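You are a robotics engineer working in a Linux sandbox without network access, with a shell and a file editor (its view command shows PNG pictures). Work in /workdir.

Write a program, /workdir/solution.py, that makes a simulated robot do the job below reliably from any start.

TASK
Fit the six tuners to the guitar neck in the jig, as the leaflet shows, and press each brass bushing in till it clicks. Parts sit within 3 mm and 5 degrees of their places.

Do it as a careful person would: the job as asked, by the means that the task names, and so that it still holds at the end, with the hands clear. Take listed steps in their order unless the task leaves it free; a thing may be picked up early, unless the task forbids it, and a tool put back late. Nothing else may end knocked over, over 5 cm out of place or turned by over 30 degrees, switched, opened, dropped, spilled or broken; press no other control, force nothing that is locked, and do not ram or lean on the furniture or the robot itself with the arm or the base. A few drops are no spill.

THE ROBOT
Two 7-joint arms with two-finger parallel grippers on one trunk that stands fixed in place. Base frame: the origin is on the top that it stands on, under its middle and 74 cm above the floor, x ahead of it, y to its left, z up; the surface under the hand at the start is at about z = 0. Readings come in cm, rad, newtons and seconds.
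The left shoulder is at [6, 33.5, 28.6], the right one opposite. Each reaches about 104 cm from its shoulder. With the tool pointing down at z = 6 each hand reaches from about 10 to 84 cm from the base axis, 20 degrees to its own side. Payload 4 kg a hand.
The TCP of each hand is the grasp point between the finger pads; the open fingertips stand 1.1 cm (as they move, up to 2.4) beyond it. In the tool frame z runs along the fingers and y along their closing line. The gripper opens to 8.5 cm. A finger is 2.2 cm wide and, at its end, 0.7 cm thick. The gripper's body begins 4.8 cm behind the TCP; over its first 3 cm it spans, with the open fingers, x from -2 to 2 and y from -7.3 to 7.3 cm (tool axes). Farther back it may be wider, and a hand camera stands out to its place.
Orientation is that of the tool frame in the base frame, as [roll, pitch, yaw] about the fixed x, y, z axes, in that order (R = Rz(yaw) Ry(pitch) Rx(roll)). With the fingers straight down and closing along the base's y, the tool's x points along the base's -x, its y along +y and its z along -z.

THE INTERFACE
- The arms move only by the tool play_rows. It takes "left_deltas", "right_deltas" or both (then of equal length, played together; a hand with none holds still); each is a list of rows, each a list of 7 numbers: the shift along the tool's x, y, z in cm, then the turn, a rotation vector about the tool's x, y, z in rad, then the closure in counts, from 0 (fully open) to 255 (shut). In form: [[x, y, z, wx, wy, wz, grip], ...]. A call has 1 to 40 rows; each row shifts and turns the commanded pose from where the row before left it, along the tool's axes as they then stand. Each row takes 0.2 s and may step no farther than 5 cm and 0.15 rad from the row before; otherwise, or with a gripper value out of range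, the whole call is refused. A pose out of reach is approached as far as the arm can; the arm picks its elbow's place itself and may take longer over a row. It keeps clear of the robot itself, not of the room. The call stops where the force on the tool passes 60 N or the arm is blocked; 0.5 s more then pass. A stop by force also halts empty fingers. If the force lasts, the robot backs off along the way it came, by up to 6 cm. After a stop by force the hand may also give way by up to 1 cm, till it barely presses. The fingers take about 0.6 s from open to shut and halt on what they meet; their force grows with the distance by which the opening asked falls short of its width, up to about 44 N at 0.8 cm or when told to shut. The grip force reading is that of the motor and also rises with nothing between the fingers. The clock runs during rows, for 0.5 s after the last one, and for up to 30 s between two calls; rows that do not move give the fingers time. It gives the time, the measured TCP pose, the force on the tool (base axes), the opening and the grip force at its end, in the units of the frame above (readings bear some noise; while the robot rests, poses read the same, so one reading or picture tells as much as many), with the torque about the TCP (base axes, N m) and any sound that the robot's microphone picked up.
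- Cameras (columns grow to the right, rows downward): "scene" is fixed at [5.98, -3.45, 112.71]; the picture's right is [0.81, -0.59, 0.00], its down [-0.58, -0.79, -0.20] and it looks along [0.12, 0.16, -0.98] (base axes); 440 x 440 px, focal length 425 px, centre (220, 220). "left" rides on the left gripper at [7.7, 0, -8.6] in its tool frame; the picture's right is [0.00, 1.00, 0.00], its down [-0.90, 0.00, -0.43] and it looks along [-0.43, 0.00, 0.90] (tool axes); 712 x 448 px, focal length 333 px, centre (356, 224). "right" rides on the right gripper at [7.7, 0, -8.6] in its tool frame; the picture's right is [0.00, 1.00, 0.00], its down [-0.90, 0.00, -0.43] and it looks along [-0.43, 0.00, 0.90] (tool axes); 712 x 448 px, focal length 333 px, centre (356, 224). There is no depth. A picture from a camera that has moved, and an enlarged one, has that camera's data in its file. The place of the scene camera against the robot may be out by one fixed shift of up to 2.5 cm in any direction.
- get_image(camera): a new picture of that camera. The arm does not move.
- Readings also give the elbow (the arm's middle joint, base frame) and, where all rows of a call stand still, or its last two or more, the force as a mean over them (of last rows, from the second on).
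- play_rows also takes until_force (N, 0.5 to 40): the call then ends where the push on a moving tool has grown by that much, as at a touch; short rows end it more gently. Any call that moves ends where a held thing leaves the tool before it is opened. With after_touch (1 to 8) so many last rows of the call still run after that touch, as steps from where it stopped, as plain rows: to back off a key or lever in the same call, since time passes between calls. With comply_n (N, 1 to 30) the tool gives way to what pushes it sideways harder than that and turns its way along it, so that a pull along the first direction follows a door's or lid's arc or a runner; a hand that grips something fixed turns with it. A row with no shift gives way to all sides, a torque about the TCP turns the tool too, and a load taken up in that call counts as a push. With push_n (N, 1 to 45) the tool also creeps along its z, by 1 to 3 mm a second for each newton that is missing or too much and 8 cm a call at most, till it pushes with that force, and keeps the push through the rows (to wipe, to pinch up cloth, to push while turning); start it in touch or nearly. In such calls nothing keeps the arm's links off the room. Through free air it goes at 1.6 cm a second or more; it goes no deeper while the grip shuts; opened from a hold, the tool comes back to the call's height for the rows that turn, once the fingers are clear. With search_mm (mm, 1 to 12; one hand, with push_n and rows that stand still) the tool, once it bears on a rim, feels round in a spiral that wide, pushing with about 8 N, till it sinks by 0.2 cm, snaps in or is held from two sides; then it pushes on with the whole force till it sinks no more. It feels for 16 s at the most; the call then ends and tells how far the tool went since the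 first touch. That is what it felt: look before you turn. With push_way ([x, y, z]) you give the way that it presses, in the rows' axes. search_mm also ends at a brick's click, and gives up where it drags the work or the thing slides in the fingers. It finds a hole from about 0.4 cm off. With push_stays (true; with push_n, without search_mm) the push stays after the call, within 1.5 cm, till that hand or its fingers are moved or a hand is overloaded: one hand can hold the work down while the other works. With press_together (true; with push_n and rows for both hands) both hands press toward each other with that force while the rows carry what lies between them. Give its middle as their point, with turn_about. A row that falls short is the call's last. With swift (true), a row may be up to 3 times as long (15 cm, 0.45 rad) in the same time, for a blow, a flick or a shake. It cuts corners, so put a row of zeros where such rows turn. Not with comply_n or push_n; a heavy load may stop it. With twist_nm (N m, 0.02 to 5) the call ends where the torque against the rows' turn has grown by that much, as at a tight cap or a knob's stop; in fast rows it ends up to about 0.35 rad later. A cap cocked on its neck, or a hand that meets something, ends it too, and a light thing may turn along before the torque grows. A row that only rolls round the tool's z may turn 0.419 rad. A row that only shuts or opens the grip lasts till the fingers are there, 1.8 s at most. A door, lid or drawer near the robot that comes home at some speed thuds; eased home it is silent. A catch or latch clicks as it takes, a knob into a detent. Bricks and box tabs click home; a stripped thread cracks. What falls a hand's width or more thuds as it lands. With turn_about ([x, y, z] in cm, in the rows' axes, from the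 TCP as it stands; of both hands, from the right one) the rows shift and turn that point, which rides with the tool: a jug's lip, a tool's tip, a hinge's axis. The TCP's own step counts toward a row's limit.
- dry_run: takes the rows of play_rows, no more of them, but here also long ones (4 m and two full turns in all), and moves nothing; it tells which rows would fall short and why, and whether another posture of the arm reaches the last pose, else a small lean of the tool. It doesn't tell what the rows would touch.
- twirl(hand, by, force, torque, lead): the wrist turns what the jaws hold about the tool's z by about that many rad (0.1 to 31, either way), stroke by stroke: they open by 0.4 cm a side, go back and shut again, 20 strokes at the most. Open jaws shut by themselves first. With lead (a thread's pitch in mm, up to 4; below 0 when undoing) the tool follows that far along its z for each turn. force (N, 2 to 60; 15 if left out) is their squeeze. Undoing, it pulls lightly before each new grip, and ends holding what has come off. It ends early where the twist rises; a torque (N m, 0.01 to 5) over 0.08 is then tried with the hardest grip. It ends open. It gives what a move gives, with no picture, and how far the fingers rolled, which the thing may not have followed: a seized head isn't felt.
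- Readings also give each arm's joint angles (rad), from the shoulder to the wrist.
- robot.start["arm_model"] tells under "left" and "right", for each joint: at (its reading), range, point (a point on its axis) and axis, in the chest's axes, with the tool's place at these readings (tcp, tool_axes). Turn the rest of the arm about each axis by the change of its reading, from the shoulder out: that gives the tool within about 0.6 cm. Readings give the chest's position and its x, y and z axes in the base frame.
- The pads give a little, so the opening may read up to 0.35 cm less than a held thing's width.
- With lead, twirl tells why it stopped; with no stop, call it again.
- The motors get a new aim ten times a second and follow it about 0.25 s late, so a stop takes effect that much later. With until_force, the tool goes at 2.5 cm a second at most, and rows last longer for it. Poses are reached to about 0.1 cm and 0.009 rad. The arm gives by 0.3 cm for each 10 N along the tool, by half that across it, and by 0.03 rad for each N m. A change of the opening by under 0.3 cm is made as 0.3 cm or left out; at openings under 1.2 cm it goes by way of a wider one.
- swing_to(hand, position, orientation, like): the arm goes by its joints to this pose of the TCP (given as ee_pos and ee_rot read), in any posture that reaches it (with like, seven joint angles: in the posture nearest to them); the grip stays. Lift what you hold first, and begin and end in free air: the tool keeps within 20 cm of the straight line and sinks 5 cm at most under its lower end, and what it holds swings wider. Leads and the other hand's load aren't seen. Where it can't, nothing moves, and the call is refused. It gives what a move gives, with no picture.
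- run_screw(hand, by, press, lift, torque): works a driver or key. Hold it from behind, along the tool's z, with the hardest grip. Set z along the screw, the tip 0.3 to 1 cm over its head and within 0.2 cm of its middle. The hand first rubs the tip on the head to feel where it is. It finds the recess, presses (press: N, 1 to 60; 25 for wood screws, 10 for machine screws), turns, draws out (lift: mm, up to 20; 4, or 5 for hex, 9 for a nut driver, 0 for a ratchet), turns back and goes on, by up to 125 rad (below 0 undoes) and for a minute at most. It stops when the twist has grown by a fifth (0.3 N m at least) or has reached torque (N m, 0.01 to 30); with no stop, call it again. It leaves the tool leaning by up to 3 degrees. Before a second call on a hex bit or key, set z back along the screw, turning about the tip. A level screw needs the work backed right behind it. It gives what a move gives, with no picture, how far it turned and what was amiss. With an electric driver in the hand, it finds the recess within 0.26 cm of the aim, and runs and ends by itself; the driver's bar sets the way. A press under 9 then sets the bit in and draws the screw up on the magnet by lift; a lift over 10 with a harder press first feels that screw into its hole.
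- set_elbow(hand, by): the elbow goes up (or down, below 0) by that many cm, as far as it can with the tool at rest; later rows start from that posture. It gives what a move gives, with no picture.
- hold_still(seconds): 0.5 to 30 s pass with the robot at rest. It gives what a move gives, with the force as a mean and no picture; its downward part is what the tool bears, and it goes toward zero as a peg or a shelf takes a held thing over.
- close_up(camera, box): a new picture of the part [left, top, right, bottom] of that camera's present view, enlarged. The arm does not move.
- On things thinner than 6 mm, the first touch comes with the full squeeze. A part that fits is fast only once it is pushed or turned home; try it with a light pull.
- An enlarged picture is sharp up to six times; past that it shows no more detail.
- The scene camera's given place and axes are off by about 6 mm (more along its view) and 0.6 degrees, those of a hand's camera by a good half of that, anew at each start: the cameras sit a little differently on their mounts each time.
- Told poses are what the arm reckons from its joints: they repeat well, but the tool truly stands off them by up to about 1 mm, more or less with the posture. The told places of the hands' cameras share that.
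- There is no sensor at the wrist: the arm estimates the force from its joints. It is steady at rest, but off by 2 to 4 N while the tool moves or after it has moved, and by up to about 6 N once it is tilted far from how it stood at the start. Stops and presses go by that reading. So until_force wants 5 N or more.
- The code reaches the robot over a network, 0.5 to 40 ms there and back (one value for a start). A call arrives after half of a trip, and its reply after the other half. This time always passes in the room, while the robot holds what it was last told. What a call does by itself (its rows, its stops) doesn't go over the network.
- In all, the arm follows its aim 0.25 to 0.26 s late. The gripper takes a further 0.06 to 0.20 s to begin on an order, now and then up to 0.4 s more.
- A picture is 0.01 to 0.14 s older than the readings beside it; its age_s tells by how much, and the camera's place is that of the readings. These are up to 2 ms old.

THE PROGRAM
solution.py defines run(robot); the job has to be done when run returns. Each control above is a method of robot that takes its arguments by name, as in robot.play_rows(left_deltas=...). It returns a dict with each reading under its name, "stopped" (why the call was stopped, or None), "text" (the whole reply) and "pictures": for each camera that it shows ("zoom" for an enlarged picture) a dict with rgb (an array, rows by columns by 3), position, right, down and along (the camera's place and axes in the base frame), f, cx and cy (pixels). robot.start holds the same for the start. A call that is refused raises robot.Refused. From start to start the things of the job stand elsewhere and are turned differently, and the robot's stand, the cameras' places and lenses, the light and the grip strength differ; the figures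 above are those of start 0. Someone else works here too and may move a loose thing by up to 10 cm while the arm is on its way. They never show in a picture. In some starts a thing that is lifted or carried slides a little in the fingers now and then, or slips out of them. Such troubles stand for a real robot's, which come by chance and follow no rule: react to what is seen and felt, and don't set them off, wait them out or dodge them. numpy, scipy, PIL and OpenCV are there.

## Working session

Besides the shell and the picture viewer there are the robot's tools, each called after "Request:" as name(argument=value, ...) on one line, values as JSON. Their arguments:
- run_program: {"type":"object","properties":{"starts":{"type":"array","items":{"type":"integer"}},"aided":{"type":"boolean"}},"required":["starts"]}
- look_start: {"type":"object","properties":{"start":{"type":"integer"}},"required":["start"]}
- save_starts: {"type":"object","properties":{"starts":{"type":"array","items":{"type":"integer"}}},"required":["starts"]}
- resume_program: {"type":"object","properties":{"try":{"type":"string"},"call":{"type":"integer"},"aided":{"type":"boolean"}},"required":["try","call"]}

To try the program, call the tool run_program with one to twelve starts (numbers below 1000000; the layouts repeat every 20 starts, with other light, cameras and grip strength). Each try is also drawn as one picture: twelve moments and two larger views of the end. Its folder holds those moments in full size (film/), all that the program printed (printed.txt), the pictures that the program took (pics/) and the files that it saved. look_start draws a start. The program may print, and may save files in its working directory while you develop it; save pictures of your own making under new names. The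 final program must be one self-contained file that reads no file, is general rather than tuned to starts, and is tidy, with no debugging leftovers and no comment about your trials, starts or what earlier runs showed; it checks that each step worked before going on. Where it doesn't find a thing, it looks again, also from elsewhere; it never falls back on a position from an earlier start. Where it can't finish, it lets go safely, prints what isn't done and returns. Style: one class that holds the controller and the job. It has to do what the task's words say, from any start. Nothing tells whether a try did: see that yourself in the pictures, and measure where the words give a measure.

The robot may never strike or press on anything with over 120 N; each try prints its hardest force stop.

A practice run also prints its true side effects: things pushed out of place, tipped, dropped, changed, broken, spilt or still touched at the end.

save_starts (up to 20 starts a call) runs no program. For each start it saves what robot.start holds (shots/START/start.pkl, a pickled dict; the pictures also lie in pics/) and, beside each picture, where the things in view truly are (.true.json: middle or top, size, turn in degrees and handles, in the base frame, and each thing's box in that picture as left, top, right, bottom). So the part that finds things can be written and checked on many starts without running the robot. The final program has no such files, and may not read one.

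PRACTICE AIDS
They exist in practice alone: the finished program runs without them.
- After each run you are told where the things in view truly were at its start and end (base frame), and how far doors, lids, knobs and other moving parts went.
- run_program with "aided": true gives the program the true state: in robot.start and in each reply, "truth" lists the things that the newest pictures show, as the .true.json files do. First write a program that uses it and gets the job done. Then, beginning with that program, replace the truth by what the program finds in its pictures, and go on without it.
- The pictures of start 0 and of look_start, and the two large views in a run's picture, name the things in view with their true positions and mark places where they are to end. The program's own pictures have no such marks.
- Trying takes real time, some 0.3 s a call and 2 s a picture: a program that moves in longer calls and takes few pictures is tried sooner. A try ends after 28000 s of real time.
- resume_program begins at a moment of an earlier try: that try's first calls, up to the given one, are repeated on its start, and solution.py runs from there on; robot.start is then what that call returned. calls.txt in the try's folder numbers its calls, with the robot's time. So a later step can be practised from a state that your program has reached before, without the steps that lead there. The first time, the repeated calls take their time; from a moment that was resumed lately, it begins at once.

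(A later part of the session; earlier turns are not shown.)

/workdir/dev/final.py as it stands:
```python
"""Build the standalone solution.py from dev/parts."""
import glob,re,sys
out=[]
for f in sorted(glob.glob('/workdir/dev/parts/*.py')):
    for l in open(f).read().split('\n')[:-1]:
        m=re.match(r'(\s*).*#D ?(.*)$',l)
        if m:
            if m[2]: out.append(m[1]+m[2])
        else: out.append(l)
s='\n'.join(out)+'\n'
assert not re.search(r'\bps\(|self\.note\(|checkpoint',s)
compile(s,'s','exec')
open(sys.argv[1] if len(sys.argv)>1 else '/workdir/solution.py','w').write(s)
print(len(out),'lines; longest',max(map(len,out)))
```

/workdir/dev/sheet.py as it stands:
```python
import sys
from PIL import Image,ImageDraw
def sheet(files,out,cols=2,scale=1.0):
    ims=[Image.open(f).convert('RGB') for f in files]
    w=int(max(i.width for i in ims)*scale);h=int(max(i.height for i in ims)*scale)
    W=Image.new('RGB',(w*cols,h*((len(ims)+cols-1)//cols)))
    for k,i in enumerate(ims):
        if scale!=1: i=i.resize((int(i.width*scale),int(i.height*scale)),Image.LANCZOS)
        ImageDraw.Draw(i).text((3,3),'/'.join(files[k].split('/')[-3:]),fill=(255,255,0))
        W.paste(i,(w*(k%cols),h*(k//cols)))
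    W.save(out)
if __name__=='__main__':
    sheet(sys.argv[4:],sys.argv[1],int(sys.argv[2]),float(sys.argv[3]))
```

Request:
run_program(starts=[62,63,64,65,66,67,68,69,70,71,72,73])

```text
start 62: the program ran to its end; ended at 67 s after 39 calls; force stops 0; side effects: none; picture: runs/048_start62/film.png
truly, at the start (base frame, cm): fretted guitar neck middle [64.0, -20.3, 1.4], turned -42.0 degrees; tuner middle [30.2, 16.6, 1.9], turned -4.0 degrees; tuner middle [16.4, 13.4, 1.9], turned -151.0 degrees; tuner middle [22.0, -8.3, 1.9], turned -19.0 degrees; tuner middle [16.6, 1.8, 1.9], turned 32.0 degrees; tuner middle [17.5, -13.0, 1.9], turned -49.0 degrees; tuner middle [26.1, 22.9, 1.9], turned 9.0 degrees; brass bushing middle [58.5, -23.2, 0.6], turned -24.0 degrees; leaflet middle [65.3, 5.2, 13.3], turned -49.0 degrees; nut blanks carton middle [37.6, 33.4, 4.2], turned -48.0 degrees
truly, at the end (base frame, cm): fretted guitar neck middle [64.0, -20.3, 1.4], turned -42.0 degrees; tuner middle [30.2, 16.6, 1.9], turned -4.0 degrees; tuner middle [16.4, 13.4, 1.9], turned -151.0 degrees; tuner middle [22.0, -8.3, 1.9], turned -19.0 degrees; tuner middle [16.6, 1.8, 1.9], turned 32.0 degrees; tuner middle [17.5, -13.0, 1.9], turned -49.0 degrees; tuner middle [26.1, 22.9, 1.9], turned 9.0 degrees; brass bushing middle [35.0, -34.7, 0.6], turned -133.0 degrees; brass bushing middle [25.7, -33.6, 0.6], turned -33.0 degrees; brass bushing middle [23.4, -19.4, 0.6], turned -148.0 degrees; brass bushing middle [27.1, -25.1, 0.6], turned 72.0 degrees; brass bushing middle [33.4, -29.0, 0.6], turned -180.0 degrees; copper wire spool middle [-12.6, 79.3, 22.0], turned -45.0 degrees; nut blanks carton middle [37.6, 33.4, 4.2], turned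 -48.0 degrees; leaflet middle [65.3, 5.2, 13.3], turned -49.0 degrees; fret wire carton middle [24.9, 46.1, 4.2], turned -43.0 degrees

start 63: the program ran to its end; ended at 68 s after 40 calls; force stops 0; side effects: none; picture: runs/048_start63/film.png
truly, at the start (base frame, cm): fretted guitar neck middle [52.7, -10.2, 1.4], turned -45.0 degrees; tuner middle [21.2, 18.6, 1.9], turned 8.0 degrees; tuner middle [20.5, -24.1, 1.9], turned -105.0 degrees; tuner middle [15.9, 23.5, 1.9], turned 147.0 degrees; tuner middle [-1.7, 15.0, 1.9], turned 69.0 degrees; tuner middle [18.2, 10.4, 1.9], turned 97.0 degrees; tuner middle [6.2, -10.3, 1.9], turned 47.0 degrees; brass bushing middle [60.8, -8.3, 0.6], turned -169.0 degrees; brass bushing middle [44.8, -41.4, 0.6], turned 85.0 degrees; leaflet middle [62.0, 9.2, 13.3], turned -43.0 degrees
truly, at the end (base frame, cm): fretted guitar neck middle [52.7, -10.2, 1.4], turned -45.0 degrees; tuner middle [21.2, 18.6, 1.9], turned 8.0 degrees; tuner middle [20.5, -24.1, 1.9], turned -105.0 degrees; tuner middle [15.9, 23.5, 1.9], turned 147.0 degrees; tuner middle [-1.7, 15.0, 1.9], turned 69.0 degrees; tuner middle [18.2, 10.4, 1.9], turned 97.0 degrees; tuner middle [6.2, -10.3, 1.9], turned 47.0 degrees; brass bushing middle [23.5, -10.2, 0.6], turned 50.0 degrees; brass bushing middle [60.8, -8.3, 0.6], turned -169.0 degrees; brass bushing middle [11.3, -0.6, 0.6], turned -109.0 degrees; brass bushing middle [27.5, -25.8, 0.6], turned -85.0 degrees; brass bushing middle [28.5, -34.7, 0.6], turned -52.0 degrees; nut blanks carton middle [34.1, 36.9, 4.2], turned -48.0 degrees; fret wire carton middle [21.4, 49.6, 4.2], turned -43.0 degrees; leaflet middle [62.0, 9.2, 13.3], turned -43.0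 degrees

start 64: the program ran to its end; ended at 66 s after 41 calls; force stops 0; side effects: none; picture: runs/048_start64/film.png
truly, at the start (base frame, cm): fretted guitar neck middle [45.2, -3.1, 1.4], turned -90.0 degrees; tuner middle [35.5, 55.4, 1.9], turned 123.0 degrees; tuner middle [40.7, 45.9, 1.9], turned -75.0 degrees; tuner middle [13.7, 2.8, 1.9], turned 6.0 degrees; tuner middle [52.4, 17.2, 1.9], turned 160.0 degrees; tuner middle [44.9, 37.7, 1.9], turned 19.0 degrees; tuner middle [58.3, 27.5, 1.9], turned -67.0 degrees; strap pins carton middle [65.2, -43.0, 21.0], turned -98.0 degrees; dots carton middle [65.2, -36.0, 4.2], turned -90.0 degrees; leaflet middle [65.6, 3.0, 13.3], turned -90.0 degrees; nut blanks carton middle [65.2, 42.0, 4.2], turned -93.0 degrees; ferrules carton middle [65.2, -54.0, 4.2], turned -87.0 degrees
truly, at the end (base frame, cm): fretted guitar neck middle [45.2, -3.1, 1.4], turned -90.0 degrees; tuner middle [35.5, 55.4, 1.9], turned 123.0 degrees; tuner middle [40.7, 45.9, 1.9], turned -75.0 degrees; tuner middle [13.7, 2.8, 1.9], turned 6.0 degrees; tuner middle [52.4, 17.2, 1.9], turned 160.0 degrees; tuner middle [44.9, 37.7, 1.9], turned 19.0 degrees; tuner middle [58.3, 27.5, 1.9], turned -67.0 degrees; brass bushing middle [23.9, 23.0, 0.6], turned -54.0 degrees; brass bushing middle [26.6, 12.8, 0.6], turned 91.0 degrees; brass bushing middle [25.0, -6.8, 0.6], turned -150.0 degrees; brass bushing middle [30.1, 35.4, 0.6], turned -30.0 degrees; brass bushing middle [14.8, 9.1, 0.6], turned -81.0 degrees; brass bushing middle [21.2, 8.2, 1.4], turned -87.0 degrees; leaflet middle [65.6, 3.0, 13.3], turned -90.0 degrees; nut blanks carton middle [65.2, 42.0, 4.2], turned -93.0 degrees

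start 65: the program ran to its end; ended at 68 s after 39 calls; force stops 0; side effects: none; picture: runs/048_start65/film.png
truly, at the start (base frame, cm): fretted guitar neck middle [56.5, -16.2, 1.4], turned -44.0 degrees; tuner middle [27.2, 21.7, 1.9], turned -33.0 degrees; tuner middle [13.7, 8.7, 1.9], turned 158.0 degrees; tuner middle [45.8, 21.1, 1.9], turned -109.0 degrees; tuner middle [11.3, -16.1, 1.9], turned 8.0 degrees; tuner middle [28.7, 12.8, 1.9], turned 173.0 degrees; tuner middle [21.8, 15.6, 1.9], turned -10.0 degrees; brass bushing middle [14.3, -22.4, 0.6], turned 38.0 degrees; brass bushing middle [29.7, -33.0, 0.6], turned 44.0 degrees; brass bushing middle [25.9, -14.9, 0.6], turned 19.0 degrees; brass bushing middle [19.6, -28.4, 0.6], turned 115.0 degrees; brass bushing middle [44.3, -35.3, 1.4], turned -140.0 degrees; brass bushing middle [23.2, -18.2, 0.6], turned 135.0 degrees; leaflet middle [65.9, 0.3, 13.3], turned -48.0 degrees; nut blanks carton middle [37.6, 33.4, 4.2], turned -48.0 degrees
truly, at the end (base frame, cm): fretted guitar neck middle [56.5, -16.2, 1.4], turned -44.0 degrees; tuner middle [27.2, 21.7, 1.9], turned -33.0 degrees; tuner middle [13.7, 8.7, 1.9], turned 158.0 degrees; tuner middle [45.8, 21.1, 1.9], turned -109.0 degrees; tuner middle [11.3, -16.1, 1.9], turned 8.0 degrees; tuner middle [28.7, 12.8, 1.9], turned 173.0 degrees; tuner middle [21.8, 15.6, 1.9], turned -10.0 degrees; brass bushing middle [14.3, -22.4, 0.6], turned 38.0 degrees; brass bushing middle [29.7, -33.0, 0.6], turned 44.0 degrees; brass bushing middle [25.9, -14.9, 0.6], turned 19.0 degrees; brass bushing middle [19.6, -28.4, 0.6], turned 115.0 degrees; brass bushing middle [44.3, -35.3, 1.4], turned -140.0 degrees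; brass bushing middle [23.2, -18.2, 0.6], turned 135.0 degrees; nut blanks carton middle [37.6, 33.4, 4.2], turned -48.0 degrees; leaflet middle [65.9, 0.3, 13.3], turned -48.0 degrees; fret wire carton middle [24.9, 46.1, 4.2], turned -43.0 degrees

start 66: the program ran to its end; ended at 66 s after 39 calls; force stops 0; side effects: none; picture: runs/048_start66/film.png
truly, at the start (base frame, cm): fretted guitar neck middle [58.3, -12.3, 1.4], turned -47.0 degrees; tuner middle [14.9, 21.1, 1.9], turned -141.0 degrees; tuner middle [3.5, -9.1, 1.9], turned 154.0 degrees; tuner middle [13.6, -15.7, 1.9], turned -82.0 degrees; tuner middle [23.0, 11.5, 1.9], turned -105.0 degrees; tuner middle [27.8, 20.0, 1.9], turned -48.0 degrees; tuner middle [11.0, -8.1, 1.9], turned -121.0 degrees; brass bushing middle [48.6, -13.4, 0.6], turned -125.0 degrees; brass bushing middle [27.5, -23.7, 0.6], turned -19.0 degrees; brass bushing middle [43.5, -35.4, 1.4], turned 23.0 degrees; brass bushing middle [31.6, -29.9, 0.6], turned -124.0 degrees; leaflet middle [62.2, 8.7, 13.3], turned -48.0 degrees
truly, at the end (base frame, cm): fretted guitar neck middle [58.3, -12.3, 1.4], turned -47.0 degrees; tuner middle [14.9, 21.1, 1.9], turned -141.0 degrees; tuner middle [3.5, -9.1, 1.9], turned 154.0 degrees; tuner middle [13.6, -15.7, 1.9], turned -82.0 degrees; tuner middle [23.0, 11.5, 1.9], turned -105.0 degrees; tuner middle [27.8, 20.0, 1.9], turned -48.0 degrees; tuner middle [11.0, -8.1, 1.9], turned -121.0 degrees; brass bushing middle [48.6, -13.4, 0.6], turned -125.0 degrees; brass bushing middle [16.2, -19.9, 0.6], turned 55.0 degrees; brass bushing middle [27.5, -23.7, 0.6], turned -19.0 degrees; brass bushing middle [31.6, -29.9, 0.6], turned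 -124.0 degrees; brass bushing middle [21.0, -25.0, 0.6], turned -114.0 degrees; leaflet middle [62.2, 8.7, 13.3], turned -48.0 degrees; nut blanks carton middle [37.6, 33.4, 4.2], turned -48.0 degrees; fret wire carton middle [24.9, 46.1, 4.2], turned -43.0 degrees

start 67: the program ran to its end; ended at 67 s after 39 calls; force stops 0; side effects: none; picture: runs/048_start67/film.png
truly, at the start (base frame, cm): fretted guitar neck middle [50.9, -4.1, 1.4], turned -46.0 degrees; tuner middle [22.5, -30.2, 1.9], turned -118.0 degrees; tuner middle [18.6, 19.6, 1.9], turned -104.0 degrees; tuner middle [17.5, 13.1, 1.9], turned 34.0 degrees; tuner middle [6.0, 6.9, 1.9], turned -48.0 degrees; tuner middle [14.6, 7.8, 1.9], turned 32.0 degrees; tuner middle [13.6, -4.8, 1.9], turned -127.0 degrees; brass bushing middle [16.9, -1.3, 0.6], turned -83.0 degrees; brass bushing middle [45.9, -10.3, 0.6], turned 26.0 degrees; leaflet middle [66.9, 3.2, 13.3], turned -45.0 degrees; nut blanks carton middle [37.6, 33.4, 4.2], turned -48.0 degrees
truly, at the end (base frame, cm): fretted guitar neck middle [50.9, -4.1, 1.4], turned -46.0 degrees; tuner middle [22.5, -30.2, 1.9], turned -118.0 degrees; tuner middle [18.6, 19.6, 1.9], turned -104.0 degrees; tuner middle [17.5, 13.1, 1.9], turned 34.0 degrees; tuner middle [6.0, 6.9, 1.9], turned -48.0 degrees; tuner middle [14.6, 7.8, 1.9], turned 32.0 degrees; tuner middle [13.6, -4.8, 1.9], turned -127.0 degrees; brass bushing middle [15.9, -25.5, 0.6], turned -129.0 degrees; brass bushing middle [16.9, -1.3, 0.6], turned -83.0 degrees; brass bushing middle [36.0, -38.2, 0.6], turned -111.0 degrees; brass bushing middle [26.2, -26.9, 0.6], turned -176.0 degrees; brass bushing middle [45.9, -10.3, 0.6],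 turned 26.0 degrees; nut blanks carton middle [37.6, 33.4, 4.2], turned -48.0 degrees; leaflet middle [66.9, 3.2, 13.3], turned -45.0 degrees; fret wire carton middle [24.9, 46.1, 4.2], turned -43.0 degrees

start 68: the program ran to its end; ended at 70 s after 40 calls; force stops 0; side effects: none; picture: runs/048_start68/film.png
truly, at the start (base frame, cm): fretted guitar neck middle [54.0, -10.1, 1.4], turned -45.0 degrees; tuner middle [7.2, -12.0, 1.9], turned 142.0 degrees; tuner middle [16.7, 6.2, 1.9], turned -70.0 degrees; tuner middle [42.6, 15.8, 1.9], turned 92.0 degrees; tuner middle [24.7, 23.0, 1.9], turned -91.0 degrees; tuner middle [23.7, 12.4, 1.9], turned -115.0 degrees; tuner middle [32.8, 0.3, 1.9], turned -147.0 degrees; brass bushing middle [30.2, -31.5, 0.6], turned 101.0 degrees; brass bushing middle [27.3, -28.7, 0.6], turned 177.0 degrees; brass bushing middle [13.7, -5.3, 0.6], turned -178.0 degrees; brass bushing middle [23.2, -24.3, 0.6], turned 9.0 degrees; brass bushing middle [33.2, -45.4, 0.6], turned -101.0 degrees; brass bushing middle [24.3, -34.8, 0.6], turned -19.0 degrees; leaflet middle [68.3, 1.7, 13.3], turned -46.0 degrees; nut blanks carton middle [37.6, 33.4, 4.2], turned -48.0 degrees
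truly, at the end (base frame, cm): fretted guitar neck middle [54.0, -10.1, 1.4], turned -45.0 degrees; tuner middle [7.2, -12.0, 1.9], turned 142.0 degrees; tuner middle [16.7, 6.2, 1.9], turned -70.0 degrees; tuner middle [42.6, 15.8, 1.9], turned 92.0 degrees; tuner middle [24.7, 23.0, 1.9], turned -91.0 degrees; tuner middle [23.7, 12.4, 1.9], turned -115.0 degrees; tuner middle [32.8, 0.3, 1.9], turned -147.0 degrees; brass bushing middle [30.2, -31.5, 0.6], turned 101.0 degrees; brass bushing middle [27.3, -28.7, 0.6], turned 177.0 degrees; brass bushing middle [13.7, -5.3, 0.6], turned -178.0 degrees; brass bushing middle [23.2, -24.3, 0.6], turned 9.0 degrees; brass bushing middle [33.2, -45.4, 0.6], turned -101.0 degrees; brass bushing middle [24.3, -34.8, 0.6], turned -19.0 degrees; nut blanks carton middle [37.6, 33.4, 4.2], turned -48.0 degrees; fret wire carton middle [24.9, 46.1, 4.2], turned -43.0 degrees; leaflet middle [68.3, 1.7, 13.3], turned -46.0 degrees

start 69: the program ran to its end; ended at 69 s after 41 calls; force stops 0; side effects: none; picture: runs/048_start69/film.png
truly, at the start (base frame, cm): fretted guitar neck middle [52.3, -0.2, 1.4], turned -88.0 degrees; tuner middle [40.1, 47.1, 1.9], turned 24.0 degrees; tuner middle [16.3, 17.0, 1.9], turned -152.0 degrees; tuner middle [24.2, 30.4, 1.9], turned -158.0 degrees; tuner middle [50.6, 51.5, 1.9], turned 125.0 degrees; tuner middle [53.6, 35.9, 1.9], turned 95.0 degrees; brass bushing middle [43.7, 31.2, 0.6], turned -64.0 degrees; brass bushing middle [21.9, -9.5, 0.6], turned -25.0 degrees; brass bushing middle [23.8, 5.2, 0.6], turned 165.0 degrees; brass bushing middle [25.4, 23.5, 0.6], turned 104.0 degrees; brass bushing middle [43.3, 8.2, 0.6], turned -27.0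 degrees; brass bushing middle [24.1, -16.3, 0.6], turned -134.0 degrees; nut blanks carton middle [70.2, 47.0, 4.2], turned -93.0 degrees; strap pins carton middle [70.2, -38.0, 21.0], turned -98.0 degrees; leaflet middle [70.3, 9.3, 13.3], turned -92.0 degrees; dots carton middle [70.2, -31.0, 4.2], turned -90.0 degrees
truly, at the end (base frame, cm): fretted guitar neck middle [52.3, -0.2, 1.4], turned -88.0 degrees; tuner middle [40.1, 47.1, 1.9], turned 24.0 degrees; tuner middle [10.1, 19.9, 1.9], turned 140.0 degrees; tuner middle [16.3, 17.0, 1.9], turned -152.0 degrees; tuner middle [24.2, 30.4, 1.9], turned -158.0 degrees; tuner middle [50.6, 51.5, 1.9], turned 125.0 degrees; tuner middle [53.6, 35.9, 1.9], turned 95.0 degrees; brass bushing middle [43.7, 31.2, 0.6], turned -64.0 degrees; brass bushing middle [21.9, -9.5, 0.6], turned -25.0 degrees; brass bushing middle [23.8, 5.2, 0.6], turned 165.0 degrees; brass bushing middle [25.4, 23.5, 0.6], turned 104.0 degrees; brass bushing middle [43.3, 8.2, 0.6], turned -27.0 degrees; brass bushing middle [24.1, -16.3, 0.6], turned -134.0 degrees; leaflet middle [70.3, 9.3, 13.3], turned -92.0 degrees; nut blanks carton middle [70.2, 47.0, 4.2], turned -93.0 degrees

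start 70: the program ran to its end; ended at 80 s after 41 calls; force stops 0; side effects: none; picture: runs/048_start70/film.png
truly, at the start (base frame, cm): fretted guitar neck middle [53.6, -3.8, 1.4], turned -91.0 degrees; tuner middle [36.1, 43.5, 1.9], turned -39.0 degrees; tuner middle [44.8, 38.3, 1.9], turned -148.0 degrees; tuner middle [19.5, 20.6, 1.9], turned -107.0 degrees; tuner middle [27.5, 53.8, 1.9], turned 4.0 degrees; tuner middle [66.9, 31.5, 1.9], turned 56.0 degrees; tuner middle [51.4, 51.0, 1.9], turned 0.0 degrees; brass bushing middle [31.6, -4.6, 0.6], turned -105.0 degrees; brass bushing middle [46.0, 6.3, 0.6], turned -24.0 degrees; nut blanks carton middle [70.2, 47.0, 4.2], turned -93.0 degrees; leaflet middle [70.1, 5.1, 13.3], turned -87.0 degrees
truly, at the end (base frame, cm): fretted guitar neck middle [53.6, -3.8, 1.4], turned -91.0 degrees; tuner middle [36.1, 43.5, 1.9], turned -39.0 degrees; tuner middle [44.8, 38.3, 1.9], turned -148.0 degrees; tuner middle [19.5, 20.6, 1.9], turned -107.0 degrees; tuner middle [27.5, 53.8, 1.9], turned 4.0 degrees; tuner middle [66.9, 31.5, 1.9], turned 56.0 degrees; tuner middle [51.4, 51.0, 1.9], turned 0.0 degrees; brass bushing middle [31.6, -4.6, 0.6], turned -105.0 degrees; brass bushing middle [17.6, 7.7, 0.6], turned 144.0 degrees; brass bushing middle [17.3, -5.5, 0.6], turned 109.0 degrees; brass bushing middle [21.2, 6.5, 0.6], turned -28.0 degrees; brass bushing middle [17.8, -1.1, 0.6], turned -127.0 degrees; nut blanks carton middle [70.2, 47.0, 4.2], turned -93.0 degrees; leaflet middle [70.1, 5.1, 13.3], turned -87.0 degrees

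start 71: the program ran to its end; ended at 72 s after 40 calls; force stops 0; side effects: none; picture: runs/048_start71/film.png
truly, at the start (base frame, cm): fretted guitar neck middle [34.1, -26.1, 1.4], turned -90.0 degrees; tuner middle [7.2, 15.6, 1.9], turned 72.0 degrees; tuner middle [12.2, -2.5, 1.9], turned -39.0 degrees; tuner middle [35.7, 13.1, 1.9], turned -101.0 degrees; tuner middle [39.0, 28.2, 1.9], turned 117.0 degrees; tuner middle [18.4, 18.9, 1.9], turned 169.0 degrees; tuner middle [25.4, 16.3, 1.9], turned -49.0 degrees; brass bushing middle [41.5, -18.0, 0.6], turned -34.0 degrees; brass bushing middle [16.3, -42.5, 0.6], turned -97.0 degrees; brass bushing middle [14.3, -6.3, 0.6], turned -157.0 degrees; brass bushing middle [16.4, -19.6, 0.6], turned 10.0 degrees; brass bushing middle [15.4, -24.3, 0.6], turned 29.0 degrees; brass bushing middle [3.6, -16.7, 0.6], turned -51.0 degrees; leaflet middle [55.6, -17.0, 13.3], turned -90.0 degrees; strap pins carton middle [55.2, -63.0, 21.0], turned -98.0 degrees; dots carton middle [55.2, -56.0, 4.2], turned -90.0 degrees
truly, at the end (base frame, cm): fretted guitar neck middle [34.1, -26.1, 1.4], turned -90.0 degrees; tuner middle [7.2, 15.6, 1.9], turned 72.0 degrees; tuner middle [12.2, -2.5, 1.9], turned -39.0 degrees; tuner middle [35.7, 13.1, 1.9], turned -101.0 degrees; tuner middle [39.0, 28.2, 1.9], turned 117.0 degrees; tuner middle [18.4, 18.9, 1.9], turned 169.0 degrees; tuner middle [25.4, 16.3, 1.9], turned -49.0 degrees; brass bushing middle [41.5, -18.0, 0.6], turned -34.0 degrees; brass bushing middle [16.3, -42.5, 0.6], turned -97.0 degrees; brass bushing middle [14.3, -6.3, 0.6], turned -157.0 degrees; brass bushing middle [16.4, -19.6, 0.6], turned 10.0 degrees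; brass bushing middle [15.4, -24.3, 0.6], turned 29.0 degrees; brass bushing middle [3.6, -16.7, 0.6], turned -51.0 degrees; nut blanks carton middle [55.2, 22.0, 4.2], turned -93.0 degrees; leaflet middle [55.6, -17.0, 13.3], turned -90.0 degrees

start 72: the program ran to its end; ended at 69 s after 41 calls; force stops 0; side effects: none; picture: runs/048_start72/film.png
truly, at the start (base frame, cm): fretted guitar neck middle [48.4, -5.0, 1.4], turned -88.0 degrees; tuner middle [36.6, 35.5, 1.9], turned -90.0 degrees; tuner middle [45.3, 38.5, 1.9], turned -90.0 degrees; tuner middle [58.2, 40.9, 1.9], turned 63.0 degrees; tuner middle [46.5, 46.0, 1.9], turned 34.0 degrees; tuner middle [32.5, 46.5, 1.9], turned 76.0 degrees; tuner middle [56.6, 50.7, 1.9], turned -28.0 degrees; brass bushing middle [58.1, 12.9, 0.6], turned 43.0 degrees; brass bushing middle [19.9, 29.1, 0.6], turned -119.0 degrees; brass bushing middle [16.2, 27.2, 0.6], turned 125.0 degrees; brass bushing middle [22.2, 24.3, 0.6], turned 117.0 degrees; leaflet middle [71.2, 7.9, 13.3], turned -90.0 degrees; strap pins carton middle [70.2, -38.0, 21.0], turned -98.0 degrees; nut blanks carton middle [70.2, 47.0, 4.2], turned -93.0 degrees; dots carton middle [70.2, -31.0, 4.2], turned -90.0 degrees
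truly, at the end (base frame, cm): fretted guitar neck middle [48.4, -5.0, 1.4], turned -88.0 degrees; tuner middle [36.6, 35.5, 1.9], turned -90.0 degrees; tuner middle [45.3, 38.5, 1.9], turned -90.0 degrees; tuner middle [58.2, 40.9, 1.9], turned 63.0 degrees; tuner middle [46.5, 46.0, 1.9], turned 34.0 degrees; tuner middle [32.5, 46.5, 1.9], turned 76.0 degrees; tuner middle [56.6, 50.7, 1.9], turned -28.0 degrees; brass bushing middle [58.1, 12.9, 0.6], turned 43.0 degrees; brass bushing middle [19.9, 29.1, 0.6], turned -119.0 degrees; brass bushing middle [20.8, -6.1, 0.6], turned 15.0 degrees; brass bushing middle [16.2, 27.2, 0.6], turned 125.0 degrees; brass bushing middle [22.2, 24.3, 0.6], turned 117.0 degrees; brass bushing middle [20.1, -13.5, 0.6], turned -10.0 degrees; nut blanks carton middle [70.2, 47.0, 4.2], turned -93.0 degrees; leaflet middle [71.2, 7.9, 13.3], turned -90.0 degrees

start 73: the program ran to its end; ended at 66 s after 39 calls; force stops 0; side effects: none; picture: runs/048_start73/film.png
truly, at the start (base frame, cm): fretted guitar neck middle [53.3, -7.8, 1.4], turned -46.0 degrees; tuner middle [16.1, -12.5, 1.9], turned -137.0 degrees; tuner middle [12.3, -0.9, 1.9], turned -160.0 degrees; tuner middle [19.7, -19.5, 1.9], turned 150.0 degrees; tuner middle [19.2, 6.3, 1.9], turned 92.0 degrees; tuner middle [13.9, 13.3, 1.9], turned 135.0 degrees; tuner middle [26.7, 21.9, 1.9], turned 67.0 degrees; brass bushing middle [62.5, -30.2, 0.6], turned -180.0 degrees; brass bushing middle [45.4, -42.5, 0.6], turned -12.0 degrees; brass bushing middle [35.4, -39.5, 0.6], turned -105.0 degrees; brass bushing middle [32.1, -36.9, 0.6], turned -29.0 degrees; leaflet middle [60.4, 8.1, 13.3], turned -46.0 degrees
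truly, at the end (base frame, cm): fretted guitar neck middle [53.3, -7.8, 1.4], turned -46.0 degrees; tuner middle [16.1, -12.5, 1.9], turned -137.0 degrees; tuner middle [12.3, -0.9, 1.9], turned -160.0 degrees; tuner middle [19.7, -19.5, 1.9], turned 150.0 degrees; tuner middle [19.2, 6.3, 1.9], turned 92.0 degrees; tuner middle [13.9, 13.3, 1.9], turned 135.0 degrees; tuner middle [26.7, 21.9, 1.9], turned 67.0 degrees; brass bushing middle [4.4, -20.0, 0.6], turned -86.0 degrees; brass bushing middle [23.4, -34.7, 0.6], turned -62.0 degrees; brass bushing middle [32.1, -36.9, 0.6], turned -29.0 degrees; leaflet middle [60.4, 8.1, 13.3], turned -46.0 degrees; nut blanks carton middle [37.6, 33.4, 4.2], turned -48.0 degrees; fret wire carton middle [24.9, 46.1, 4.2], turned -43.0 degrees
```

```bash
cd /workdir && python3 dev/final.py; for d in runs/048_*; do echo == $d; grep -E "^  jig|mount" $d/log.txt | cut -c1-200;  grep calibrate $d/log.txt | awk '{printf "%s ", $NF}'; echo; done
```

```text
1898 lines; longest 120
== runs/048_start62
  jig [('[29.64 -5.33 -0.6 ] y135.2 t0.6', 0.73, 0.92), ('[29.63 -5.32 -0.58] y-44.8 t0.5', 0.68, 0.28)]
  mount left [ 0.254 -0.165 -0.52  -0.001  0.001  0.001 29.074 -4.951  2.358] 5 1.7
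  mount right [ 0.037  0.07   0.47   0.003 -0.002  0.001 29.14  -4.831  2.355] 5 1.6
0.75 0.76 0.77 0.77 0.77 0.79 0.82 0.76 0.74 0.75 
== runs/048_start63
  jig [('[25.57 -1.5  -0.67] y134.9 t0.3', 0.68, 0.93), ('[25.57 -1.5  -0.66] y-45.1 t0.2', 0.64, 0.27)]
  mount left [ 0.204  0.03  -0.413 -0.    -0.005 -0.001 25.574 -1.228  2.354] 5 1.6
  mount right [-0.341  0.208  0.04  -0.001  0.004  0.001 25.601 -1.256  2.356] 5 1.9
0.69 0.71 0.72 0.72 0.7 0.72 0.74 0.71 0.68 0.68 
== runs/048_start64
  jig [('[32.36 21.29  0.15] y90.1 t0.1', 0.72, 0.87), ('[32.36 21.29  0.15] y-89.9 t0.2', 0.67, 0.4)]
  mount left [ 0.159 -0.117  0.197  0.002 -0.006 -0.003 32.195 20.955  1.576] 5 1.4
  mount right [ 0.252  0.124  0.053 -0.003  0.002  0.003 32.18  21.023  1.571] 5 1.1
0.63 0.65 0.63 0.59 0.63 0.77 0.76 0.77 0.75 0.79 
== runs/048_start65
  jig [('[29.16 -5.11 -0.69] y134.9 t0.4', 0.75, 0.91), ('[29.16 -5.1  -0.68] y-45.1 t0.4', 0.7, 0.26)]
  mount left [ 0.082  0.183 -0.548  0.002 -0.    -0.001 29.124 -4.805  2.355] 5 1.8
  mount right [-0.088  0.224  0.111 -0.    -0.005 -0.001 29.164 -4.771  2.356] 5 2.5
0.77 0.77 0.8 0.78 0.78 0.66 0.67 0.65 0.63 0.63 
== runs/048_start66
  jig [('[29.74 -4.97 -0.42] y135.4 t0.1', 0.67, 0.89), ('[29.73 -4.96 -0.4 ] y-44.6 t0.2', 0.64, 0.25)]
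  mount left [ 0.443 -0.075 -0.035  0.005 -0.005  0.005 29.155 -4.795  2.357] 5 1.5
  mount right [-0.042 -0.014  0.307  0.002  0.001 -0.003 29.075 -4.939  2.353] 5 2.5
0.7 0.7 0.7 0.71 0.69 0.72 0.76 0.71 0.69 0.7 
== runs/048_start67
  jig [('[29.16 -5.33 -0.54] y134.9 t0.5', 0.71, 0.92), ('[29.16 -5.33 -0.52] y-45.1 t0.4', 0.66, 0.27)]
  mount left [ 0.199 -0.03  -0.418 -0.004 -0.    -0.001 29.142 -4.813  2.356] 5 1.4
  mount right [-0.03   0.194 -0.023 -0.005 -0.001  0.004 29.138 -4.759  2.36 ] 5 1.9
0.71 0.73 0.74 0.74 0.73 0.7 0.73 0.7 0.68 0.69 
== runs/048_start68
  jig [('[28.79 -5.12 -0.14] y135.0 t0.5', 0.63, 0.83), ('[28.79 -5.11 -0.12] y-45.1 t0.5', 0.6, 0.21)]
  mount left [-0.124  0.242 -0.022 -0.004  0.001  0.001 29.177 -4.774  2.355] 5 1.9
  mount right [ 0.203 -0.1   -0.086  0.002  0.006  0.001 29.112 -4.818  2.358] 5 1.0
0.64 0.66 0.68 0.67 0.66 0.75 0.7 0.71 0.71 0.7 
== runs/048_start69
  jig [('[37.13 26.27  1.  ] y89.8 t0.9', 0.73, 0.77), ('[37.13 26.27  1.01] y-90.2 t0.9', 0.68, 0.34)]
  mount left [-0.321  0.101  1.052  0.004 -0.002 -0.005 37.189 25.991  1.57 ] 5 3.5
  mount right [-0.305 -0.225 -0.42  -0.003 -0.005  0.    37.244 25.995  1.571] 5 2.0
0.65 0.69 0.67 0.64 0.66 0.64 0.61 0.63 0.6 0.63 
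== runs/048_start70
  jig [('[37.49 26.05  0.46] y89.9 t0.6', 0.8, 0.9), ('[37.49 26.04  0.46] y-90.1 t0.6', 0.74, 0.45)]
  mount left [-0.014 -0.049  0.46   0.001  0.001 -0.006 37.309 26.011  1.573] 5 1.5
  mount right [ 0.168 -0.012 -0.817 -0.001  0.003  0.004 37.177 25.968  1.57 ] 5 2.7
0.75 0.8 0.75 0.74 0.76 0.72 0.69 0.69 0.68 0.72 
== runs/048_start71
  jig [('[22.61  1.36  0.15] y90.2 t1.1', 0.68, 0.88), ('[22.61  1.37  0.15] y-89.8 t1.1', 0.62, 0.27)]
  mount left [-0.006 -0.297  0.166  0.004 -0.001  0.005 22.19   1.007  1.571] 5 1.2
  mount right [ 0.1   -0.389 -0.409 -0.003  0.001  0.004 22.141  1.022  1.571] 5 1.6
0.69 0.71 0.68 0.69 0.67 0.79 0.77 0.76 0.76 0.76 
== runs/048_start72
  jig [('[37.   26.21  0.24] y89.9 t0.9', 0.77, 0.86), ('[37.   26.21  0.25] y-90.1 t0.9', 0.72, 0.43)]
  mount left [-0.399 -0.322  0.341 -0.009  0.001 -0.    37.263 25.965  1.568] 5 1.5
  mount right [-0.023  0.019  0.953 -0.009  0.002  0.001 37.188 26.093  1.573] 5 3.6
0.69 0.74 0.7 0.69 0.7 0.67 0.64 0.64 0.64 0.68 
== runs/048_start73
  jig [('[29.23 -4.96 -0.17] y134.9 t0.3', 0.71, 0.89), ('[29.23 -4.95 -0.15] y-45.2 t0.3', 0.67, 0.27)]
  mount left [ 0.013 -0.033  0.036  0.003  0.001 -0.003 29.135 -4.788  2.357] 5 1.4
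  mount right [ 0.379  0.442  0.417  0.003 -0.006 -0.001 29.148 -4.782  2.354] 5 1.5
0.74 0.74 0.77 0.75 0.75 0.74 0.78 0.73 0.71 0.72 
```

```bash
cd /workdir; cp solution.py dev/final_candidate2.py; grep -n "#D\|dbg\|pickle\|sys\.path" solution.py; grep -n "def settle_jig" -A9 solution.py; grep -n "def find_jig" -A50 solution.py
```

```text
734:def settle_jig(wide, close, guess):
735-    """Refine the nest's pose; its pockets and the board under it tell which way round the jig stands."""
736-    def merit(item):
737-        return item[1] + fit([wide], JIG_SHAPE, item[0], (0.3, 0.05, 0.002, 0.02), 0.5)[1]
738-
739-    fits = [fit([close], NEST_SHAPE, guess @ spin(z=turn), (1, 0.5, 0.01, 0.1), 0.6) for turn in (0, np.pi)]
740-    return max(((levelled(pose), support) for pose, support in fits), key=merit)
741-
742-
743-def spots(image, size):
1176:    def find_jig(self):
1177-        for hand, target in (("left", (24, 22, 0)), ("right", (24, -20, 0)), ("left", (34, 10, 0)),
1178-                             ("right", (34, -8, 0)), ("left", (30, 40, 0)), ("right", (30, -40, 0))):
1179-            try:
1180-                self.look_from(hand, target, 52, yaws=(-0.5, 0, 0.5))
1181-            except Setback as reason:
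1182-                print(reason)
1183-                continue
1184-            wide = self.look(hand)
1185-            for guess in nest_guesses(wide):
1186-                pose, support = settle_jig(wide, self.look(hand, carry(guess, NEST_CORNERS), 3), guess)
1187-                if support > 0.4:
1188-                    self.jig, self.fixtures = pose, fixtures()
1189-                    for item in self.fixtures:
1190-                        item.pose = self.bench() @ item.pose
1191-                    return
1192-        raise Setback("the jig was not found")
1193-
1194-    def bench(self):
1195-        """Frame at the jig's middle with x pointing away from the robot."""
1196-        return shift(*carry(self.jig, (-25, 0, 0))) @ spin(z=self.bench_heading())
1197-
1198-    def calibrate(self, hand):
1199-        """Find how the camera truly sits on the hand, by turning and shifting the hand over the nest."""
1200-        self.park(OTHER[hand])
1201-        above = carry(self.jig, (0, 0, 15))
1202-        outward = np.arctan2(*(self.arms[hand].joints[1] - above)[1::-1])
1203-        self.reach(hand, [shift(*above) @ pointing_down(outward + turn) for turn in (0, -0.3, 0.3)])
1204-        middle = self.tool(hand)
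1205-        seen = []
1206-        for move in (spin(z=-1.3), spin(z=1.3), shift(4, 0, -8), shift(2, 5, -2), shift(2, -5, -2)):
1207-            self.glide(hand, middle @ move, 4.0)
1208-            self.rest(hand, 2)
1209-            view = self.look(hand, carry(self.jig, NEST_CORNERS), 2.0)
1210-            guesses = [self.jig, *search([view], NEST_SHAPE, [self.jig], 3.0)]
1211-            pose, support = max((fit([view], NEST_SHAPE, guess, (1, 1, 0.03, 0.1), 0.8) for guess in guesses),
1212-                                key=lambda item: item[1])
1213-            if support > 0.4:
1214-                seen.append((view.told, carry(inverse(view.pose) @ pose, NEST_CORNERS)))
1215-        if len(seen) < 3:
1216-            raise Setback(f"the {hand} camera does not see the nest well")
1217-
1218-        def misfit(values):
1219-            corners = carry(shift(*values[6:8]) @ spin(z=values[8]), NEST_CORNERS)
1220-            mount = shift(*values[:3]) @ spin(*values[3:6])
1221-            errors = [(carry(told @ mount, points) - corners) / (0.03, 0.03, 0.06) for told, points in seen]
1222-            return np.r_[np.ravel(errors), values[:3] / 0.3, values[3:6] / 0.006]
1223-
1224-        best = least_squares(misfit, np.r_[np.zeros(6), self.jig[:2, 3], heading(self.jig)], loss="soft_l1").x
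1225-        self.mount[hand], self.jig = best[:6], shift(*best[6:8]) @ spin(z=best[8])
1226-
```

Request:
run_program(starts=[69,70,72])

```text
start 69: the program ran to its end; ended at 705 s after 420 calls; force stops 0; side effects: none; picture: runs/049_start69/film.png
truly, at the start (base frame, cm): fretted guitar neck middle [52.3, -0.2, 1.4], turned -88.0 degrees; tuner middle [40.1, 47.1, 1.9], turned 24.0 degrees; tuner middle [16.3, 17.0, 1.9], turned -152.0 degrees; tuner middle [24.2, 30.4, 1.9], turned -158.0 degrees; tuner middle [50.6, 51.5, 1.9], turned 125.0 degrees; tuner middle [53.6, 35.9, 1.9], turned 95.0 degrees; brass bushing middle [43.7, 31.2, 0.6], turned -64.0 degrees; brass bushing middle [21.9, -9.5, 0.6], turned -25.0 degrees; brass bushing middle [23.8, 5.2, 0.6], turned 165.0 degrees; brass bushing middle [25.4, 23.5, 0.6], turned 104.0 degrees; brass bushing middle [43.3, 8.2, 0.6], turned -27.0 degrees; brass bushing middle [24.1, -16.3, 0.6], turned -134.0 degrees; nut blanks carton middle [70.2, 47.0, 4.2], turned -93.0 degrees; strap pins carton middle [70.2, -38.0, 21.0], turned -98.0 degrees; leaflet middle [70.3, 9.3, 13.3], turned -92.0 degrees; dots carton middle [70.2, -31.0, 4.2], turned -90.0 degrees
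truly, at the end (base frame, cm): fretted guitar neck middle [37.2, 1.3, 4.5], turned -90.0 degrees; tuner middle [33.8, 30.0, 3.9], turned -91.0 degrees; tuner middle [40.6, 29.9, 3.9], turned 90.0 degrees; tuner middle [41.0, 21.9, 3.9], turned 90.0 degrees; tuner middle [33.4, 22.0, 3.9], turned -91.0 degrees; tuner middle [40.8, 25.9, 3.9], turned 90.0 degrees; tuner middle [33.6, 26.0, 3.9], turned -91.0 degrees; brass bushing middle [35.0, 21.9, 4.4], turned -99.0 degrees; brass bushing middle [39.3, 25.9, 4.4], turned -23.0 degrees; brass bushing middle [39.5, 21.9, 4.4], turned 154.0 degrees; brass bushing middle [35.2, 25.9, 4.4], turned 92.0 degrees; brass bushing middle [35.4, 29.9, 4.4], turned -57.0 degrees; brass bushing middle [39.1, 29.9, 4.4], turned -27.0 degrees
The job is done.

start 70: the program ran to its end; ended at 803 s after 479 calls; force stops 0; side effects: none; picture: runs/049_start70/film.png
truly, at the start (base frame, cm): fretted guitar neck middle [53.6, -3.8, 1.4], turned -91.0 degrees; tuner middle [36.1, 43.5, 1.9], turned -39.0 degrees; tuner middle [44.8, 38.3, 1.9], turned -148.0 degrees; tuner middle [19.5, 20.6, 1.9], turned -107.0 degrees; tuner middle [27.5, 53.8, 1.9], turned 4.0 degrees; tuner middle [66.9, 31.5, 1.9], turned 56.0 degrees; tuner middle [51.4, 51.0, 1.9], turned 0.0 degrees; brass bushing middle [31.6, -4.6, 0.6], turned -105.0 degrees; brass bushing middle [46.0, 6.3, 0.6], turned -24.0 degrees; nut blanks carton middle [70.2, 47.0, 4.2], turned -93.0 degrees; leaflet middle [70.1, 5.1, 13.3], turned -87.0 degrees
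truly, at the end (base frame, cm): fretted guitar neck middle [37.2, 1.3, 4.5], turned -90.0 degrees; tuner middle [33.9, 30.0, 3.9], turned -90.0 degrees; tuner middle [33.7, 26.0, 3.9], turned -91.0 degrees; tuner middle [33.5, 22.0, 3.9], turned -90.0 degrees; tuner middle [40.7, 30.0, 3.9], turned 90.0 degrees; tuner middle [41.1, 21.9, 3.9], turned 90.0 degrees; tuner middle [40.9, 25.9, 3.9], turned 90.0 degrees; brass bushing middle [35.5, 30.0, 4.4], turned -114.0 degrees; brass bushing middle [35.2, 26.0, 4.4], turned 158.0 degrees; brass bushing middle [39.3, 25.9, 4.4], turned -145.0 degrees; brass bushing middle [39.2, 29.9, 4.4], turned -34.0 degrees; brass bushing middle [35.0, 22.0, 4.4], turned 2.0 degrees
Setback: the bushing has moved.
The job is done.

start 72: the program ran to its end; ended at 752 s after 429 calls; force stops 0; side effects: none; picture: runs/049_start72/film.png
truly, at the start (base frame, cm): fretted guitar neck middle [48.4, -5.0, 1.4], turned -88.0 degrees; tuner middle [36.6, 35.5, 1.9], turned -90.0 degrees; tuner middle [45.3, 38.5, 1.9], turned -90.0 degrees; tuner middle [58.2, 40.9, 1.9], turned 63.0 degrees; tuner middle [46.5, 46.0, 1.9], turned 34.0 degrees; tuner middle [32.5, 46.5, 1.9], turned 76.0 degrees; tuner middle [56.6, 50.7, 1.9], turned -28.0 degrees; brass bushing middle [58.1, 12.9, 0.6], turned 43.0 degrees; brass bushing middle [19.9, 29.1, 0.6], turned -119.0 degrees; brass bushing middle [16.2, 27.2, 0.6], turned 125.0 degrees; brass bushing middle [22.2, 24.3, 0.6], turned 117.0 degrees; leaflet middle [71.2, 7.9, 13.3], turned -90.0 degrees; strap pins carton middle [70.2, -38.0, 21.0], turned -98.0 degrees; nut blanks carton middle [70.2, 47.0, 4.2], turned -93.0 degrees; dots carton middle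 [70.2, -31.0, 4.2], turned -90.0 degrees
truly, at the end (base frame, cm): fretted guitar neck middle [37.2, 1.5, 4.5], turned -90.0 degrees; tuner middle [33.5, 22.0, 3.9], turned -89.0 degrees; tuner middle [33.7, 26.1, 3.9], turned -90.0 degrees; tuner middle [40.8, 26.1, 3.9], turned 91.0 degrees; tuner middle [41.1, 22.0, 3.9], turned 89.0 degrees; tuner middle [33.9, 30.1, 3.9], turned -91.0 degrees; tuner middle [40.7, 30.1, 3.9], turned 90.0 degrees; brass bushing middle [39.5, 22.1, 4.4], turned 69.0 degrees; brass bushing middle [35.2, 26.1, 4.4], turned -166.0 degrees; brass bushing middle [39.3, 26.1, 4.4], turned -67.0 degrees; brass bushing middle [35.4, 30.1, 4.4], turned 124.0 degrees; brass bushing middle [35.0, 22.1, 4.4], turned 80.0 degrees; brass bushing middle [39.1, 30.1, 4.4], turned 129.0 degrees
The job is done.
```

```bash
cd /workdir/runs/049_start70/pics && ls *.png | tail -6 && python3 /workdir/dev/sheet.py /tmp/s70.jpg 2 0.9 $(ls *.png | tail -4)
```

```text
494_zoom.png
499_zoom.png
502_zoom.png
508_zoom.png
511_zoom.png
517_zoom.png
```

View /tmp/s70.jpg

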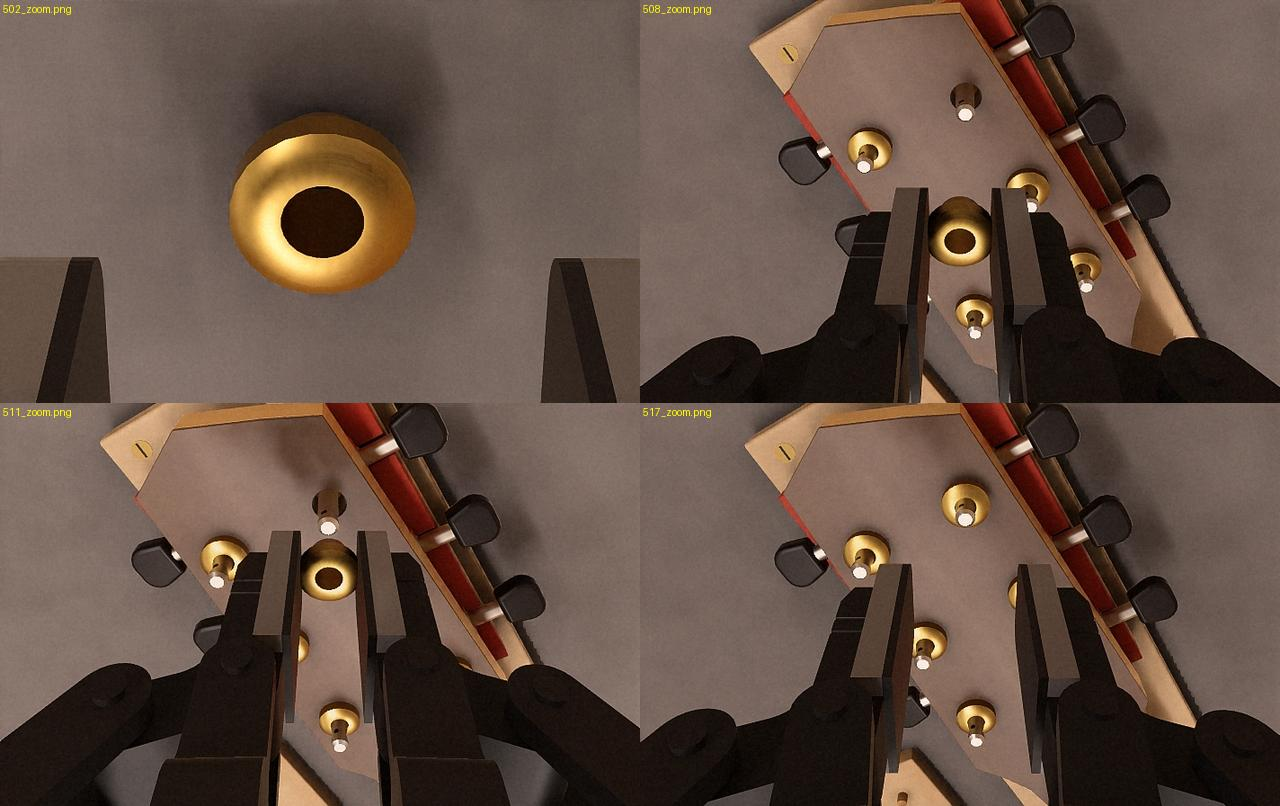

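View /workdir/runs/049_start70/film.png

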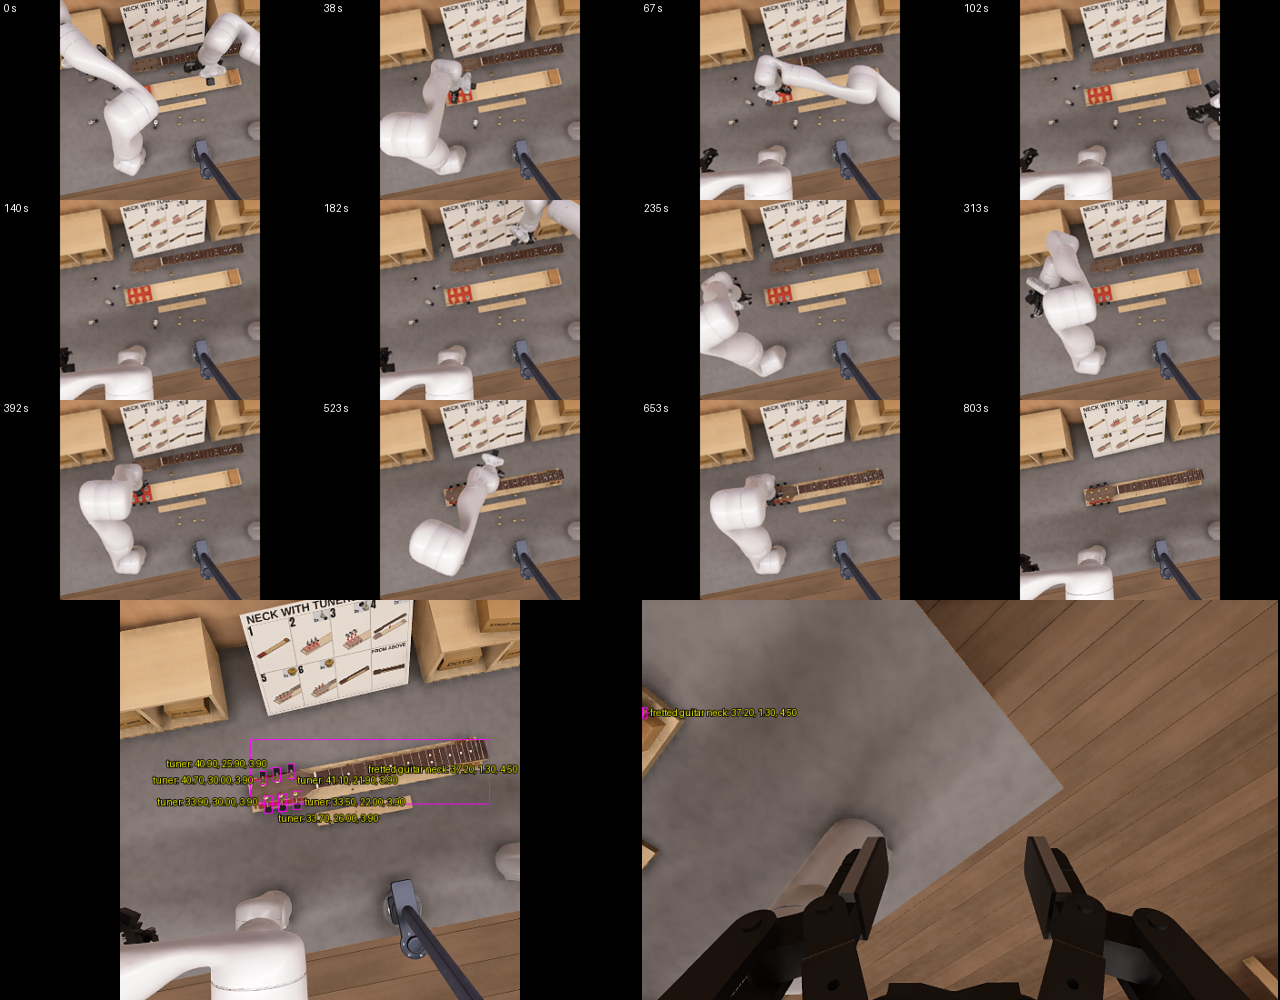

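```bash
cd /workdir; cmp solution.py dev/final_candidate2.py && echo same
```

```text
same
```

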